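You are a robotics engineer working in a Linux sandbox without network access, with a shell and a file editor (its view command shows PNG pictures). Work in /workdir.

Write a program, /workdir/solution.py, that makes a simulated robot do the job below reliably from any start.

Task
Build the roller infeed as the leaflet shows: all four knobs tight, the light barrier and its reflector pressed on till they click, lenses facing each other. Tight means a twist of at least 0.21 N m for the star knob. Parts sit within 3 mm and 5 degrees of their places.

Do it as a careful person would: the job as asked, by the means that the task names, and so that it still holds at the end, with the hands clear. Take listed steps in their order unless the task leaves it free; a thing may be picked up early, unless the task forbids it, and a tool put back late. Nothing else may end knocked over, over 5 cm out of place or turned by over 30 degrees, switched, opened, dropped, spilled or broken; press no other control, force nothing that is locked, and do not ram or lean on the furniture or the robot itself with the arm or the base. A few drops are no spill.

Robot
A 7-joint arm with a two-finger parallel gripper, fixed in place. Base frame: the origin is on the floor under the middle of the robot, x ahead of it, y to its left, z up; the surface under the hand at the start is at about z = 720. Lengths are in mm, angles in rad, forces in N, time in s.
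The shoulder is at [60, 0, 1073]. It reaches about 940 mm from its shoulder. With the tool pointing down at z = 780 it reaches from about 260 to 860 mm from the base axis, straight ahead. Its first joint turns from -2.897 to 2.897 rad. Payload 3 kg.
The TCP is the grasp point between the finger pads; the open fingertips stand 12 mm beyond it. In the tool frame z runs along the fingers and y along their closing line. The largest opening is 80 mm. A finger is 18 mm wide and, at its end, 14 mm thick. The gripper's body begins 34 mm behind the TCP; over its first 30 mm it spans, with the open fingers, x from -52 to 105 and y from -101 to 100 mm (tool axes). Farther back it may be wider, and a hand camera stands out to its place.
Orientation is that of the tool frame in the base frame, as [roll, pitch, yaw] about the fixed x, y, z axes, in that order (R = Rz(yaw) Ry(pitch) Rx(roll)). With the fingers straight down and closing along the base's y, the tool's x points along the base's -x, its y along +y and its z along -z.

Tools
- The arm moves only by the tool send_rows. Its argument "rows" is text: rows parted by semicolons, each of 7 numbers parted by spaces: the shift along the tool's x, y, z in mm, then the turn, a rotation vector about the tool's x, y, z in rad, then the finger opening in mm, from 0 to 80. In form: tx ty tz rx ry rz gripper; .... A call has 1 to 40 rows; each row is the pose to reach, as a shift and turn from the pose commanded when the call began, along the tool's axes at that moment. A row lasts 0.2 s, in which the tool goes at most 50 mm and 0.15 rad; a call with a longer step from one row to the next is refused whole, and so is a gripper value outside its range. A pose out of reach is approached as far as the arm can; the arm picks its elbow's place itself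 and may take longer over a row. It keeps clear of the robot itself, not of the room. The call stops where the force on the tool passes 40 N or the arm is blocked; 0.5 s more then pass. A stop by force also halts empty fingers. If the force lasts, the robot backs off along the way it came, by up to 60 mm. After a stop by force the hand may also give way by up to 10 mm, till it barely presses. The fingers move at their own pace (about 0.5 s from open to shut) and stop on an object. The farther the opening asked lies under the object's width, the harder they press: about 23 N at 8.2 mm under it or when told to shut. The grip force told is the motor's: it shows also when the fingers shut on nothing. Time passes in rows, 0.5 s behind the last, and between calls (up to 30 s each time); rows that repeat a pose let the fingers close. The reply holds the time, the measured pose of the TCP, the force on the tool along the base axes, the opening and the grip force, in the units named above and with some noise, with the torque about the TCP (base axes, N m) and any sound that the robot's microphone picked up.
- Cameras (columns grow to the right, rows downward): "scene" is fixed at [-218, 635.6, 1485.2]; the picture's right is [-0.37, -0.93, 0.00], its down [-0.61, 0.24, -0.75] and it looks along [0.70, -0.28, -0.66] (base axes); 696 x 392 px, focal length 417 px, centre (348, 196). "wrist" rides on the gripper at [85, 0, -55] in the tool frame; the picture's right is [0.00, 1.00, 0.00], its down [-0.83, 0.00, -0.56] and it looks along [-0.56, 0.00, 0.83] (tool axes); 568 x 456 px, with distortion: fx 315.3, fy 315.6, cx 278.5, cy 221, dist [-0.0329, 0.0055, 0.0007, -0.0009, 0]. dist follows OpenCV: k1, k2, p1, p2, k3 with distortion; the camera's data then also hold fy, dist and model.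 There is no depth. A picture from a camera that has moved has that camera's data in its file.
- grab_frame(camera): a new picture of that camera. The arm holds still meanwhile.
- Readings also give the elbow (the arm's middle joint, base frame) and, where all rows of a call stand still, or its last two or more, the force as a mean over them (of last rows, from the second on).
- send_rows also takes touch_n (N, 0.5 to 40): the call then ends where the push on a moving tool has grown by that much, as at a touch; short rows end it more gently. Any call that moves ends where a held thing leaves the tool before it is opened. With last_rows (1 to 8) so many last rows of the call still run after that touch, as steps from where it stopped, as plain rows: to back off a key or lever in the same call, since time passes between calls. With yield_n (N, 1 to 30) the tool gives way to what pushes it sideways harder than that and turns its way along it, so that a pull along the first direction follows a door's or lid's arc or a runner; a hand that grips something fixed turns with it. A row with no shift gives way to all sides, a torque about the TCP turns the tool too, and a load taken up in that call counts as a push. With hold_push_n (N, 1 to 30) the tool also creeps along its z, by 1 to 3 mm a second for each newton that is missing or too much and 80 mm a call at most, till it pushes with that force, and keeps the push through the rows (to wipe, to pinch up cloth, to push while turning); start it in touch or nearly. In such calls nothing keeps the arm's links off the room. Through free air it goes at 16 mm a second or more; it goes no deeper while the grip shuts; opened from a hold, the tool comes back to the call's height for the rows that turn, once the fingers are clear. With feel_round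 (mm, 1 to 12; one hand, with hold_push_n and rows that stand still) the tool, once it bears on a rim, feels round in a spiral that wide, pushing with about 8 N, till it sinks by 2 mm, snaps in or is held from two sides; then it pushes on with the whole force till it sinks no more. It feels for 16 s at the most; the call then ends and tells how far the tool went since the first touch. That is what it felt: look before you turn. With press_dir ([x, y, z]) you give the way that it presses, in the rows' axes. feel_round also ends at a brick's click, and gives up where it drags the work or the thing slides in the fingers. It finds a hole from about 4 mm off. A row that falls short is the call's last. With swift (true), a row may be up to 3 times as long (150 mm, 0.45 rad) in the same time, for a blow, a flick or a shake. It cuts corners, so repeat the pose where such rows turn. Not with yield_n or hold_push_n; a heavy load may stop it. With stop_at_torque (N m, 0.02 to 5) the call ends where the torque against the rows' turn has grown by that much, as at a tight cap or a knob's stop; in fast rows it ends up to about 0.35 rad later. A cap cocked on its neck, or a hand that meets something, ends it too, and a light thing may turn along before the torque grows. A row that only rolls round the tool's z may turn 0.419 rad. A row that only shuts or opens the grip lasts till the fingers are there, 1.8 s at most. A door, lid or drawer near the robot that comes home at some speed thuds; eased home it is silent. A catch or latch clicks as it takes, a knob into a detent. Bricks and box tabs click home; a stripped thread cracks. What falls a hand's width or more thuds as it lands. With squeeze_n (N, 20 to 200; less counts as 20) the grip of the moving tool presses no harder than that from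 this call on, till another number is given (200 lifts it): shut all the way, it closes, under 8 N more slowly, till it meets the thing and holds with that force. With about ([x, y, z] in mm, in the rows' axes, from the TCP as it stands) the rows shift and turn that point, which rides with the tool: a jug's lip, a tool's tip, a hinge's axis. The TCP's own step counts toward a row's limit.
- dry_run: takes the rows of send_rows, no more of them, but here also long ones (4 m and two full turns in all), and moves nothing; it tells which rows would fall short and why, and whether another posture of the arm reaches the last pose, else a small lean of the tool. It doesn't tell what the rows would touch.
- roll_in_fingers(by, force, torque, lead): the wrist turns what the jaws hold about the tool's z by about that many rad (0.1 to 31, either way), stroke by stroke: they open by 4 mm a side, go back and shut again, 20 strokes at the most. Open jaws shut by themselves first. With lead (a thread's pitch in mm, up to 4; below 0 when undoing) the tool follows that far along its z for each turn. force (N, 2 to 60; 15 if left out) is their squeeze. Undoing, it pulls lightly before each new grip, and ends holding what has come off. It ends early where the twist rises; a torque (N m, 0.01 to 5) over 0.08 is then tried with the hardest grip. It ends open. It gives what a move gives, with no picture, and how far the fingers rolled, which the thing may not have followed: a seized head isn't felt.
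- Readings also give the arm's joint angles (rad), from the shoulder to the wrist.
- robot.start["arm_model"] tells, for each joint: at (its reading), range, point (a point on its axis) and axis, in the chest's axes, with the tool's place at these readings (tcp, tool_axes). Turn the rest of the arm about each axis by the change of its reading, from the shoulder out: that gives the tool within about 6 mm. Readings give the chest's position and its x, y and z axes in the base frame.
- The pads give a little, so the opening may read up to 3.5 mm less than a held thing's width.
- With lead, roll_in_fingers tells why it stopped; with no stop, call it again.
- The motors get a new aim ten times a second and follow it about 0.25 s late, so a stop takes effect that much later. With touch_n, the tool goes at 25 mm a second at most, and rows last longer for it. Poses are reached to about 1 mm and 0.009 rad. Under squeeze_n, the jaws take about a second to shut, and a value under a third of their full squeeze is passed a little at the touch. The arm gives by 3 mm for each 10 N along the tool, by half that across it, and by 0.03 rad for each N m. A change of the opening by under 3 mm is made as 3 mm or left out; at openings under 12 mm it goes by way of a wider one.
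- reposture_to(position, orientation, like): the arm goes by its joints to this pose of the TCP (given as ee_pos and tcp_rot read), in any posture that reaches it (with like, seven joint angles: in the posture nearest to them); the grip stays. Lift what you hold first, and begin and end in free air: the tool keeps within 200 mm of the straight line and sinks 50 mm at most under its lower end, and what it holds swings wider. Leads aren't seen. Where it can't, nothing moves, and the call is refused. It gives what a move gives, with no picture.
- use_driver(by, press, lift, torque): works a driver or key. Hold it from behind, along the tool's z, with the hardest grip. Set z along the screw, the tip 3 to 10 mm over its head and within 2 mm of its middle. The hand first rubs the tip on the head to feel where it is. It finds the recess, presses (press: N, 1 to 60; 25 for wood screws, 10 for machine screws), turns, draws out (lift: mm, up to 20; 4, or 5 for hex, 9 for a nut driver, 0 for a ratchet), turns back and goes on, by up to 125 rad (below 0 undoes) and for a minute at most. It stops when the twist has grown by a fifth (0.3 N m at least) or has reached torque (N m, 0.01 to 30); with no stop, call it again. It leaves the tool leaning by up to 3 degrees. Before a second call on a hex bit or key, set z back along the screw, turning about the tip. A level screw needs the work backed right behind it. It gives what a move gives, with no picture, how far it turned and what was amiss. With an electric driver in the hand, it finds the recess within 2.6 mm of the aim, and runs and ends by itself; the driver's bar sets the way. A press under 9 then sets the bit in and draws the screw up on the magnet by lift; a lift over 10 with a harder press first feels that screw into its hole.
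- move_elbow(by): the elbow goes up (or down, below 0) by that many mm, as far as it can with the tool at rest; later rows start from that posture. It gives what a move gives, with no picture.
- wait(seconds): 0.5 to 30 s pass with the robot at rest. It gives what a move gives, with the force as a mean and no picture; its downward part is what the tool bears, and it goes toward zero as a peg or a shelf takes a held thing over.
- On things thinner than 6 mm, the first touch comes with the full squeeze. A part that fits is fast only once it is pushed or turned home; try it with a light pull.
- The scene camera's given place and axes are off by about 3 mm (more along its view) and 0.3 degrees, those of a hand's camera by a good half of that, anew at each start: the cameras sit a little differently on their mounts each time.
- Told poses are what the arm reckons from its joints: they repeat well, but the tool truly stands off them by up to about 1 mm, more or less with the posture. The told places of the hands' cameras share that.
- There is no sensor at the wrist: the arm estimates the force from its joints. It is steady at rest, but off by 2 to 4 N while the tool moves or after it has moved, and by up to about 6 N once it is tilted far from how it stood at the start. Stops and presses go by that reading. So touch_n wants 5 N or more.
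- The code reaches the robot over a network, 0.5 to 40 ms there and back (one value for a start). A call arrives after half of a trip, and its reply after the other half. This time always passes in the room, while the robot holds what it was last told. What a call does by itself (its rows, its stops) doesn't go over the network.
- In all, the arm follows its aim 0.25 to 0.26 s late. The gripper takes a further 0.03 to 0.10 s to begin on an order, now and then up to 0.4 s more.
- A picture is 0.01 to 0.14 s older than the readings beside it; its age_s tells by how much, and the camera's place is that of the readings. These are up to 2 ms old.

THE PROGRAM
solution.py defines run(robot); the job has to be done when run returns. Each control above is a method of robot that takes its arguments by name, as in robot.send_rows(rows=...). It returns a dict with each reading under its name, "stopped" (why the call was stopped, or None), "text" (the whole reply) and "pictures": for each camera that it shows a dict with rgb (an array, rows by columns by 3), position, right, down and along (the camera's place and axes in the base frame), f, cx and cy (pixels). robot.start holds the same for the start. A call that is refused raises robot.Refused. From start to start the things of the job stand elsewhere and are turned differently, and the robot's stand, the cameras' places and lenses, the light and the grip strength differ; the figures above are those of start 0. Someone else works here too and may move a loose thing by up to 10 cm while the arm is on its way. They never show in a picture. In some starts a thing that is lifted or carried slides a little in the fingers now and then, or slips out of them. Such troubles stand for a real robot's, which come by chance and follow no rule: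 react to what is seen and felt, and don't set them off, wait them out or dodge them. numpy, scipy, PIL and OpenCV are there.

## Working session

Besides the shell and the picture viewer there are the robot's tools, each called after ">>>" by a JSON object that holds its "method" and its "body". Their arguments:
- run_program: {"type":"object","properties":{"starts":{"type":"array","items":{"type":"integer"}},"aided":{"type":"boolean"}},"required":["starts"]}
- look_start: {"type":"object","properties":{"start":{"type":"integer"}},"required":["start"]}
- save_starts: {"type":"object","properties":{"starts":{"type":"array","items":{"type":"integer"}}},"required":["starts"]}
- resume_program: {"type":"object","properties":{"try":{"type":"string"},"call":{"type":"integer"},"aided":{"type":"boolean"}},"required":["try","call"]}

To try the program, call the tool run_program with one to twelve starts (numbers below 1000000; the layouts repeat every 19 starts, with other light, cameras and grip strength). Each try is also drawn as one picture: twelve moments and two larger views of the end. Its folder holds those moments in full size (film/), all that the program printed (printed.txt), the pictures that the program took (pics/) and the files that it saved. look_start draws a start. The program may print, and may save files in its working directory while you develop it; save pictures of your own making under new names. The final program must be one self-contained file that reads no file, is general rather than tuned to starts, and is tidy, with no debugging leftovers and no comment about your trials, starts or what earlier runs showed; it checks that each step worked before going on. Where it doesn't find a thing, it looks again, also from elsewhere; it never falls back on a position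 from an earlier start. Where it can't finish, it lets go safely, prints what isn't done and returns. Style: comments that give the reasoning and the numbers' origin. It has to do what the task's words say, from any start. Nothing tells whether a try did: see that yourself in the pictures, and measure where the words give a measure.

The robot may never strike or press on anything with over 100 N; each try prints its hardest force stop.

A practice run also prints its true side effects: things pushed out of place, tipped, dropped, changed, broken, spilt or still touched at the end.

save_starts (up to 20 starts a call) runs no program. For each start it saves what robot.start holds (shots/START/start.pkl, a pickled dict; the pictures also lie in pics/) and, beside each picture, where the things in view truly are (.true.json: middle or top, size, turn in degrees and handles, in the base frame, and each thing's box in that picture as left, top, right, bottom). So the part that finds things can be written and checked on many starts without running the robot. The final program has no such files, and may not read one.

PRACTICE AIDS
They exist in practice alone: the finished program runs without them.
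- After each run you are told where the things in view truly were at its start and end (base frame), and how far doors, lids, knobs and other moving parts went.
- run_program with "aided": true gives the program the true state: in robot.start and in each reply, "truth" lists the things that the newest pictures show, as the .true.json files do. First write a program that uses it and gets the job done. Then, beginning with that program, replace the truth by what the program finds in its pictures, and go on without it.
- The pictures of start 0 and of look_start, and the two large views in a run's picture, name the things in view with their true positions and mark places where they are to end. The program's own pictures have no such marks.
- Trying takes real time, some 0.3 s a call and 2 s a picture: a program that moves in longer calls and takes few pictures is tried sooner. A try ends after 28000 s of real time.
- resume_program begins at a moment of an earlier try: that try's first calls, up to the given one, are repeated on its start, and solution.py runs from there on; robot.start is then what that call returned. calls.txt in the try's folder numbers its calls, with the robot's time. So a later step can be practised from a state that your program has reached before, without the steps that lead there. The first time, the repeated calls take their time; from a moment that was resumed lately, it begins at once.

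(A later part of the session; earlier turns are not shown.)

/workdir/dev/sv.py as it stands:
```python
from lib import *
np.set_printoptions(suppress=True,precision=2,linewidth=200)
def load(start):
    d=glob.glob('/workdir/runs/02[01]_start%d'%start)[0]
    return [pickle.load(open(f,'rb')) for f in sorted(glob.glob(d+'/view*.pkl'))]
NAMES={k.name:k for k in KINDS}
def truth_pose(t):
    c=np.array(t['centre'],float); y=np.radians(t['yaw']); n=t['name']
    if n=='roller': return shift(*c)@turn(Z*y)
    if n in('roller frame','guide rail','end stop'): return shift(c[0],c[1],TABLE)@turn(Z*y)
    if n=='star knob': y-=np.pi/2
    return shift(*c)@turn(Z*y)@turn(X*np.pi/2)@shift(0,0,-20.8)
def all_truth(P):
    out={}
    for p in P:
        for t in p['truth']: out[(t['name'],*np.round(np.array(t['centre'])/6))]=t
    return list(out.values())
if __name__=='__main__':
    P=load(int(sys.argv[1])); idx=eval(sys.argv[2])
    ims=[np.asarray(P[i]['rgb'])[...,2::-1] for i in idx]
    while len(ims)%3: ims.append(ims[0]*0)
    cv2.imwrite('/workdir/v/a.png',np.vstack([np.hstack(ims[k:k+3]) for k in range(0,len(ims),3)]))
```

View /workdir/v/a.png

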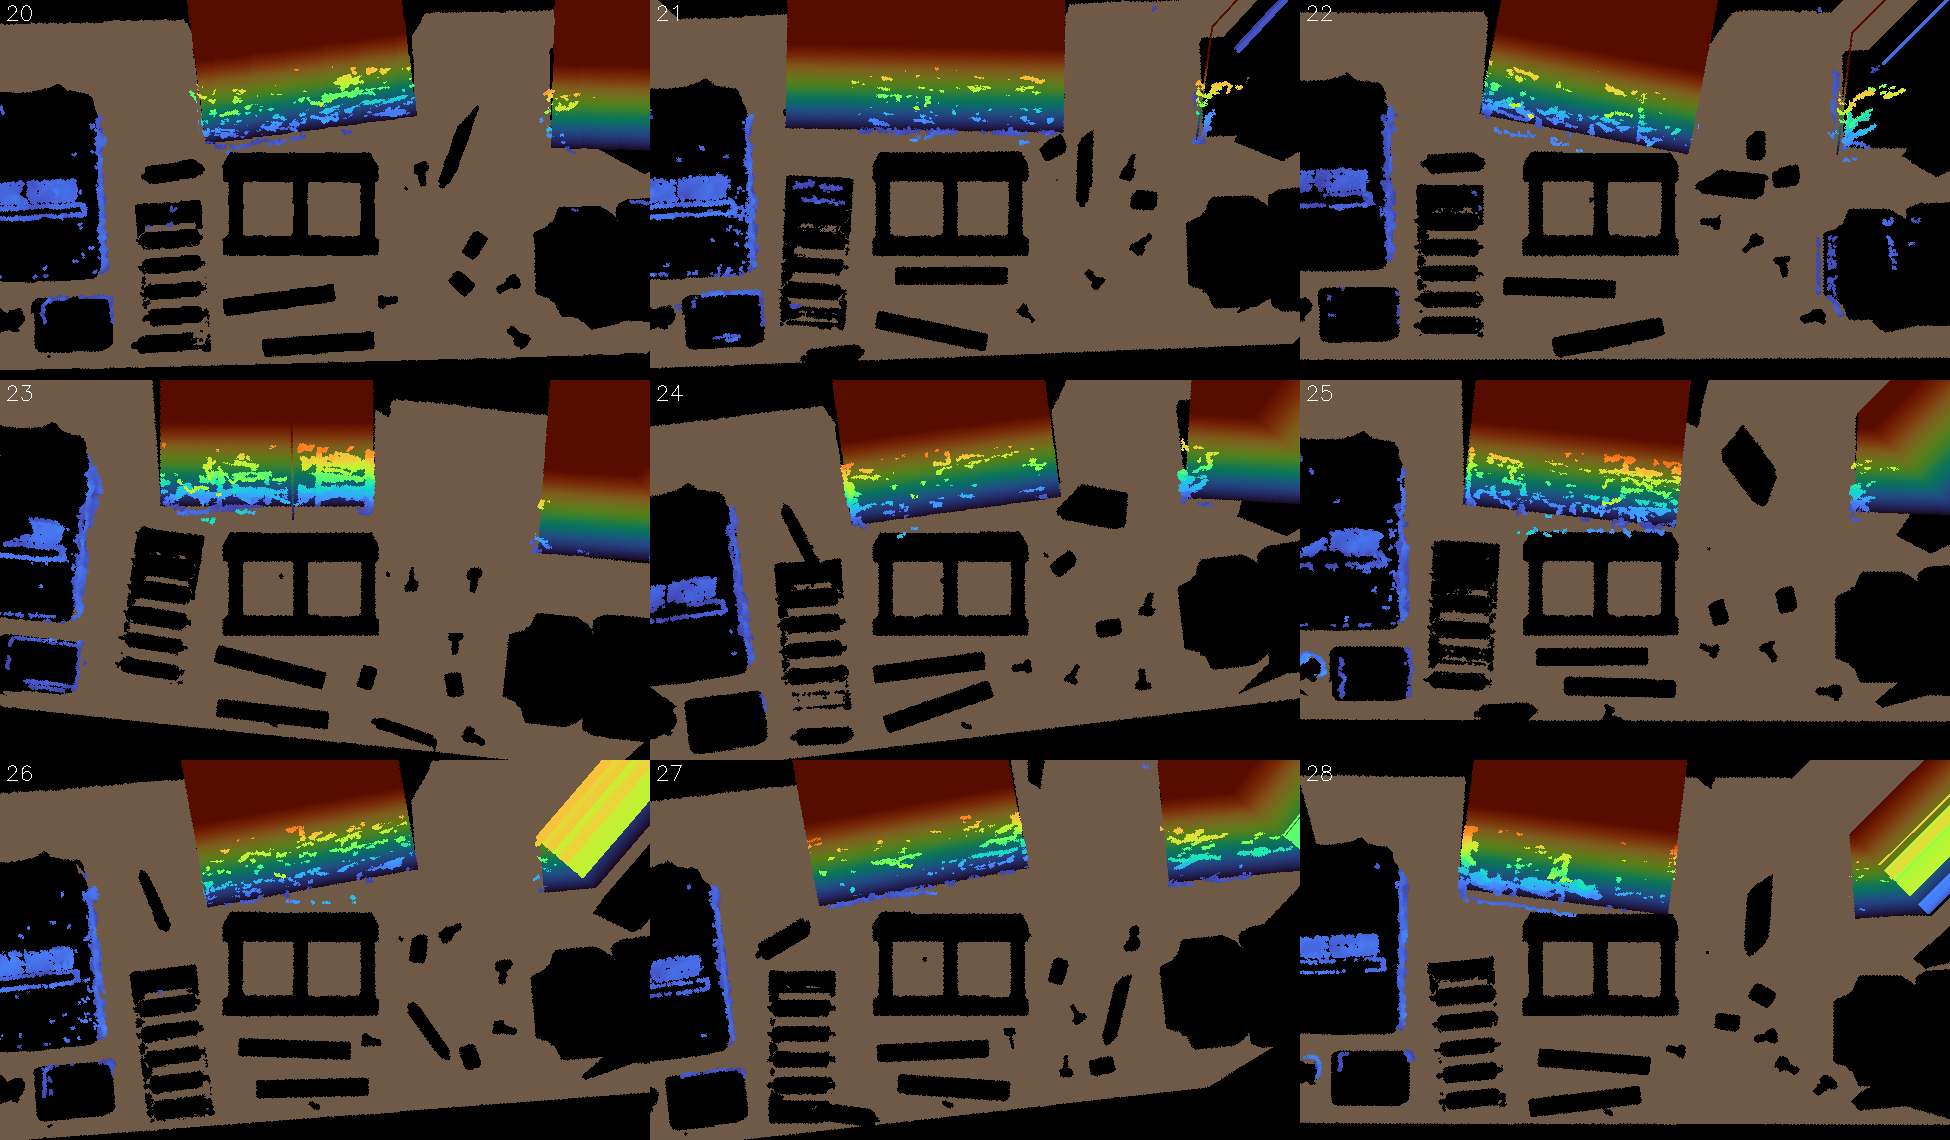

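```bash
cd /workdir/dev; python t21.py 'range(29,39)'; python - <<'EOF'
import pickle,numpy as np
np.set_printoptions(suppress=True,precision=3,linewidth=200)
for k in (0,1,8):
    s=pickle.load(open('/workdir/shots/%d/start.pkl'%k,'rb')); print({a:b for a,b in s.items() if a not in('pictures','text','truth')} if k==0 else (s['joint angles'],s['chest position'],s['chest axes'],s['ee_pos'],s['tcp_rot']))
print({k:(v if k!='rgb' else 0) for k,v in s['pictures']['wrist'].items()})
EOF
cat m5.py m7.py m8.py; ls ../runs
```

```text
29 0.9 0.5 0.1 50735 49854 sweep room 46 46
30 0.8 0.5 0.1 51173 50908 sweep room 29 -8
31 0.8 0.4 0.1 48237 47720 sweep room 22 15
32 0.8 0.5 0.1 49583 48819 sweep room 75 64
33 0.8 0.4 0.1 56322 55689 sweep room 32 18
34 0.8 0.4 0.1 50530 50418 sweep room 49 39
35 0.7 0.4 0.1 50866 50149 sweep room 43 32
36 0.7 0.4 0.1 58551 58309 sweep room -0 -10
37 0.7 0.4 0.1 47500 46633 sweep room 56 5
38 0.7 0.4 0.1 52526 52375 sweep room 25 15
{'stopped': None, 'clock': 0.0, 'ee_pos': [468.1, 127.2, 987.9], 'tcp_rot': [-3.141, 0.0, 3.141], 'force': [0.0, 0.0, 0.0], 'ft_torque': [0.0, 0.0, 0.0], 'finger_gap': 79.9, 'grip_force': 0.0, 'joint angles': [0.298, -0.243, 0.005, 2.573, 0.0, 0.812, 0.302], 'elbow': [64.0, 2.0, 1399.9], 'chest position': [0.2, -0.1, 1072.9], 'chest axes': [[1.0, 0.0, 0.0], [0.0, 1.0, 0.0], [0.0, 0.0, 1.0]], 'arm_model': {'at': [0.2981, -0.24225, 0.00471, 2.57244, 0.0007, 0.81228, 0.30142], 'range': [[-2.86234, 2.86234], [-1.72788, 1.72788], [-2.86234, 2.86234], [0.10472, 3.03687], [-2.86234, 2.86234], [-0.57596, 3.12414], [-3.64774, 2.07694]], 'point': [[60.0, 0.0, 0.0], [60.0, 0.0, 0.0], [-12.5, -22.3, 306.8], [64.0, 1.6, 326.6], [384.1, 101.3, 122.0], [384.1, 101.3, 122.0], [468.1, 127.4, 15.0]], 'axis': [[0.0, 0.0, 1.0], [-0.2937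, 0.9559, 0.0], [-0.2294, -0.0705, 0.9708], [-0.298, 0.9546, -0.0011], [0.6926, 0.2154, -0.6885], [-0.2975, 0.9547, -0.0006], [-0.0006, -0.0008, -1.0]], 'slides': [False, False, False, False, False, False, False], 'tcp': [468.0, 127.3, -85.0], 'tool_axes': [[-1.0, -0.0007, 0.0006], [-0.0007, 1.0, -0.0008], [-0.0006, -0.0008, -1.0]]}}
([0.093, -0.253, -0.374, 2.384, -0.108, 0.997, -0.209], [0.2, 0.1, 1072.8], [[1.0, 0.0, 0.0], [0.0, 1.0, 0.0], [0.0, 0.0, 1.0]], [501.2, -134.1, 1051.5], [3.141, 0.0, -3.141])
([-1.569, -0.243, -0.035, 2.534, -0.012, 0.85, -1.595], [0.1, -0.1, 1072.9], [[1.0, 0.0, 0.0], [0.0, 1.0, 0.0], [0.0, 0.0, 1.0]], [45.6, -434.9, 1000.6], [-3.142, 0.0, 3.141])
{'position': array([ -39.9, -435. , 1055.1]), 'right': array([0.001, 1.   , 0.001]), 'down': array([ 0.828, -0.001,  0.561]), 'along': array([ 0.561,  0.   , -0.828]), 'f': 315.3, 'cx': 278.5, 'cy': 221.0, 'fy': 315.6, 'dist': array([-0.033,  0.005,  0.001, -0.001,  0.   ]), 'model': 'radial', 'age_s': 0.032, 'rgb': 0}
def run(robot):
    a=Arm(robot); tr=robot.start['truth']
    F=calibrate(a,things(tr,'roller frame')[0])
    for T,side in zip(things(tr,'guide rail')[::-1],(1,-1)):
        G=best_heading(a,T,[shift(0,-13.9,20)@down(h) for h in (0,np.pi)])
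        H=pick(a,RAIL,T,G,16,z=110)
        goal=shift(-39,74*side,46)@turn(Z*(0 if side>0 else np.pi))
        H,F2=align(a,RAIL,H,F,goal,14,z=110)
        a.line(shift(0,0,-5)@F2@goal@inverse(H),mm=3,touch_n=8); a.say('touch'); print('err',six_of(inverse(F2@goal)@a.tool@H))
        a.grip(16); a.line(shift(0,0,50)@a.aim,mm=15)
    T=T0('star knob',[574,104,734.5],-34)
    H=pick(a,KNOB,T,slant([0,4,35],0.55),46,spread=(2,2,.3,.03,.03,.06),z=120,up=30)
    S=stand(a,KNOB,H,np.array([480,230.]),np.radians(146))
    G=best_heading(a,S,[shift(0,0,38)@down(k*np.pi/5+np.pi/10) for k in range(10)])
    H=pick(a,KNOB,S,G,46,spread=(2,2,.3,.003,.003,.1),z=110,up=30); report(a.look(),'star knob')
    goal=shift(31.5,77,50); goal=goal@turn(Z*(0-bearing(-inverse(H)[:3,0])))
    others=[(RAIL,shift(-39,74,46))]
    H,F2=align(a,KNOB,H,F,goal,12,others,z=130)
    a.line(shift(0,0,-1)@F2@goal@inverse(H),mm=2,touch_n=6); a.say('touch'); print('err',six_of(inverse(F2@goal)@a.tool@H)); report(a.look('on'),'star knob')
    pickle.dump((F,a.mount,H,F2@goal),open('state.pkl','wb'))
def run(robot):
    a=Arm(robot)
    def yaw():
        return [(t['yaw']) for t in a.look().truth if t['name'] in('star knob','roller frame') and t['centre'][2]>745]
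    home=a.aim.copy(); print(yaw())
    for T in (0.15,0.25,0.25,0.35,0.35,0.5,0.5,0.7,0.7,1.0,1.5):
        a.grip(0); y0=bearing(a.tool[:3,0]); k0=yaw()
        o=a.line(a.aim@turn(Z*0.78),rad=0.02,hold=0,stop_at_torque=T)
        print('T',T,'rot %.3f'%wrap(bearing(a.tool[:3,0])-y0),o['ft_torque'][2],a.gap,k0,yaw(),o['text'].split(']]')[-1].replace('\n',' ')[:150])
        a.grip(44); a.line(home@turn(Z*np.radians(-1-yaw()[1])))
def run(robot):
    a=Arm(robot); a.mount=M19; F=F19; a.opening=25; a.grip(40); a.line(shift(0,0,50)@a.aim)
    others=[(RAIL,shift(-39,74,46)),(RAIL,shift(-39,-74,46)@turn(Z*np.pi))]
    T=T0('reflector',[668,12,728],-135)
    for s in (1,-1):
        h=bearing(T[:3,2]*s); a.over(shift(668,12,790)@down(h,0.0),130); a.look('end%d'%s)
    H=pick(a,REFLECTOR,T,slant([0,7,33],0.5),40,spread=(2,2,.3,.003,.003,.06),z=120,up=30)
    S=stand(a,REFLECTOR,H,np.array([455,200.]),np.radians(-45))
    for h in (np.pi/2,-np.pi/2):
        a.over(S@shift(0,0,70)@down(h),110); a.look('face')
    G=shift(0,0,34)@down(np.pi/2)
    H=pick(a,REFLECTOR,S,G,40,spread=(2,2,.3,.003,.003,.1),z=110,up=30); report(a.look(),'reflector')
    goal=shift(PEG_X,PEG_Y,46)
    H,F2=align(a,REFLECTOR,H,F,goal,15,others,z=140)
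    a.line(shift(0,0,-1)@F2@goal@inverse(H),mm=2,touch_n=6); a.say('touch'); print('err',six_of(inverse(F2@goal)@a.tool@H)); report(a.look('on'),'reflector')
    o=a.follow([a.aim]*3,hold_push_n=22,feel_round=3); a.say('push'); print(o['text'].split(']]')[-1]); print('err',six_of(inverse(F2@goal)@a.tool@H)); report(a.look('on'),'reflector')
    a.line(shift(0,0,6)@a.aim,mm=2); a.say('rel'); a.grip(40); a.line(shift(0,0,80)@a.aim); a.look('end')
002_start14
003_start0
004_start0
005_start0
006_start0
006_start1
006_start10
006_start8
007_start0
008_start0
009_start0
010_start0
011_start0
012_start0
013_start19
014_start19
015_start19
016_start19
017_start19
018_start19
019_start19
020_start20
020_start21
020_start22
020_start23
020_start24
020_start25
020_start26
021_start27
021_start28
021_start29
021_start30
021_start31
021_start32
021_start33
021_start34
021_start35
021_start36
021_start37
021_start38
```

```bash
cd /workdir; cat dev/t9.py; grep -h "sank\|feel\|rolled" runs/01[4-9]*/log.txt | cut -c1-400 | head -8; grep -n "roll_in" -A12 runs/01[5-7]*/calls.txt | head -30; cat dev/m6.py; sed -n 1,14p runs/018_start19/log.txt | cut -c1-300
```

```text
from sv import *
import time
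for k in range(19):
    s=pickle.load(open('/workdir/shots/%d/start.pkl'%k,'rb')); cam=Camera(); v=View(s['pictures']['scene'],cam); cam.learn_tint([v])
    tr=json.load(open(glob.glob('/workdir/shots/%d/pics/*scene.true.json'%k)[0]))
    tr=tr if isinstance(tr,list) else tr['things']
    F=[truth_pose(t) for t in tr if t['name']=='roller frame'][0]
    t0=time.time(); vol=Volume([v],'metal',(shift(300,0,TABLE),(1300,1900,56)),7)
    C=vol.search(FRAME,[np.eye(4)],4,anchor=np.array([0,74,30.])); t1=time.time(); out=[]
    for T,sc in C:
        T2,q,n=fit([v],FRAME,T,[15,15,3,.005,.005,.1],rounds=((6,False),(4,False),(3,False),(2,False),(2,False)))
        d=six_of(inverse(F)@T2); out.append('%.2f q%.2f n%d d%.0f %.0f|'%(sc,q,n,np.linalg.norm(d[:3]),np.degrees(d[5])))
    print(k,cam.tint,'%.1f %.1f'%(t1-t0,time.time()-t1),*out)
fingers rolled: 16.232
fingers rolled: 15.708
fingers rolled: 2.374
fingers rolled: 6.004
fingers rolled: 6.004
fingers rolled: 6.004
fingers rolled: 1.815
--- {'hold_push_n': 22, 'feel_round': 3}
runs/015_start19/calls.txt:76:76 172.0 s roll_in_fingers
runs/015_start19/calls.txt-77-77 172.0 s grab_frame
runs/015_start19/calls.txt:78:78 233.0 s roll_in_fingers
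runs/015_start19/calls.txt-79-79 233.0 s grab_frame
runs/015_start19/calls.txt:80:80 258.5 s roll_in_fingers
runs/015_start19/calls.txt-81-81 259.8 s send_rows
runs/015_start19/calls.txt-82-82 260.8 s wait
runs/015_start19/calls.txt-83-83 261.8 s wait
runs/015_start19/calls.txt-84-84 262.8 s wait
runs/015_start19/calls.txt-85-85 263.8 s wait
runs/015_start19/calls.txt-86-86 263.9 s grab_frame
runs/015_start19/calls.txt-87-87 264.8 s send_rows
runs/015_start19/calls.txt-88-88 265.8 s wait
runs/015_start19/calls.txt-89-89 266.8 s wait
runs/015_start19/calls.txt-90-90 267.8 s wait
runs/015_start19/calls.txt-91-91 268.8 s wait
runs/015_start19/calls.txt-92-92 268.8 s grab_frame
--
runs/015_start19/calls.txt:172:172 363.2 s roll_in_fingers
runs/015_start19/calls.txt-173-173 363.2 s grab_frame
runs/015_start19/calls.txt:174:174 404.0 s roll_in_fingers
runs/015_start19/calls.txt-175-175 404.0 s grab_frame
runs/015_start19/calls.txt:176:176 433.2 s roll_in_fingers
runs/015_start19/calls.txt-177-177 433.2 s grab_frame
runs/015_start19/calls.txt:178:178 467.4 s roll_in_fingers
runs/015_start19/calls.txt-179-179 467.4 s grab_frame
--
runs/016_start19/calls.txt:76:76 172.0 s roll_in_fingers
runs/016_start19/calls.txt-77-77 172.0 s grab_frame
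runs/016_start19/calls.txt:78:78 233.0 s roll_in_fingers
def run(robot):
    a=Arm(robot)
    for k in range(3):
        o=a.note(robot.roll_in_fingers(by=25,force=15,torque=0.3,lead=1.0)); print(o['text'].replace('\n',' ')[:900]); print([k for k in o if k not in robot.start]); report(a.look(),'star knob','roller frame')
--- {}
clock: 259.6
ee_pos: [650.1, 427.8, 858.4]
tcp_rot: [3.14, 0.001, 2.822]
force: [1.2, 0.2, 2.0]
ft_torque: [-0.04, 0.17, -0.13]
finger_gap: 48.3
grip_force: 0.1
joint angles: [0.637, 0.805, -0.012, 1.417, 0.012, 0.916, 0.939]
elbow: [289.9, 168.9, 1233.0]
joints allow a turn about the tool's z of: [1.396, -5.061]
chest position: [0.0, 0.1, 1073.1]
chest axes: [[1.0, 0.0, 0.0], [0.0, 1.0, 0.0], [0.0, 0.0, 1.0]]
--- {}
```

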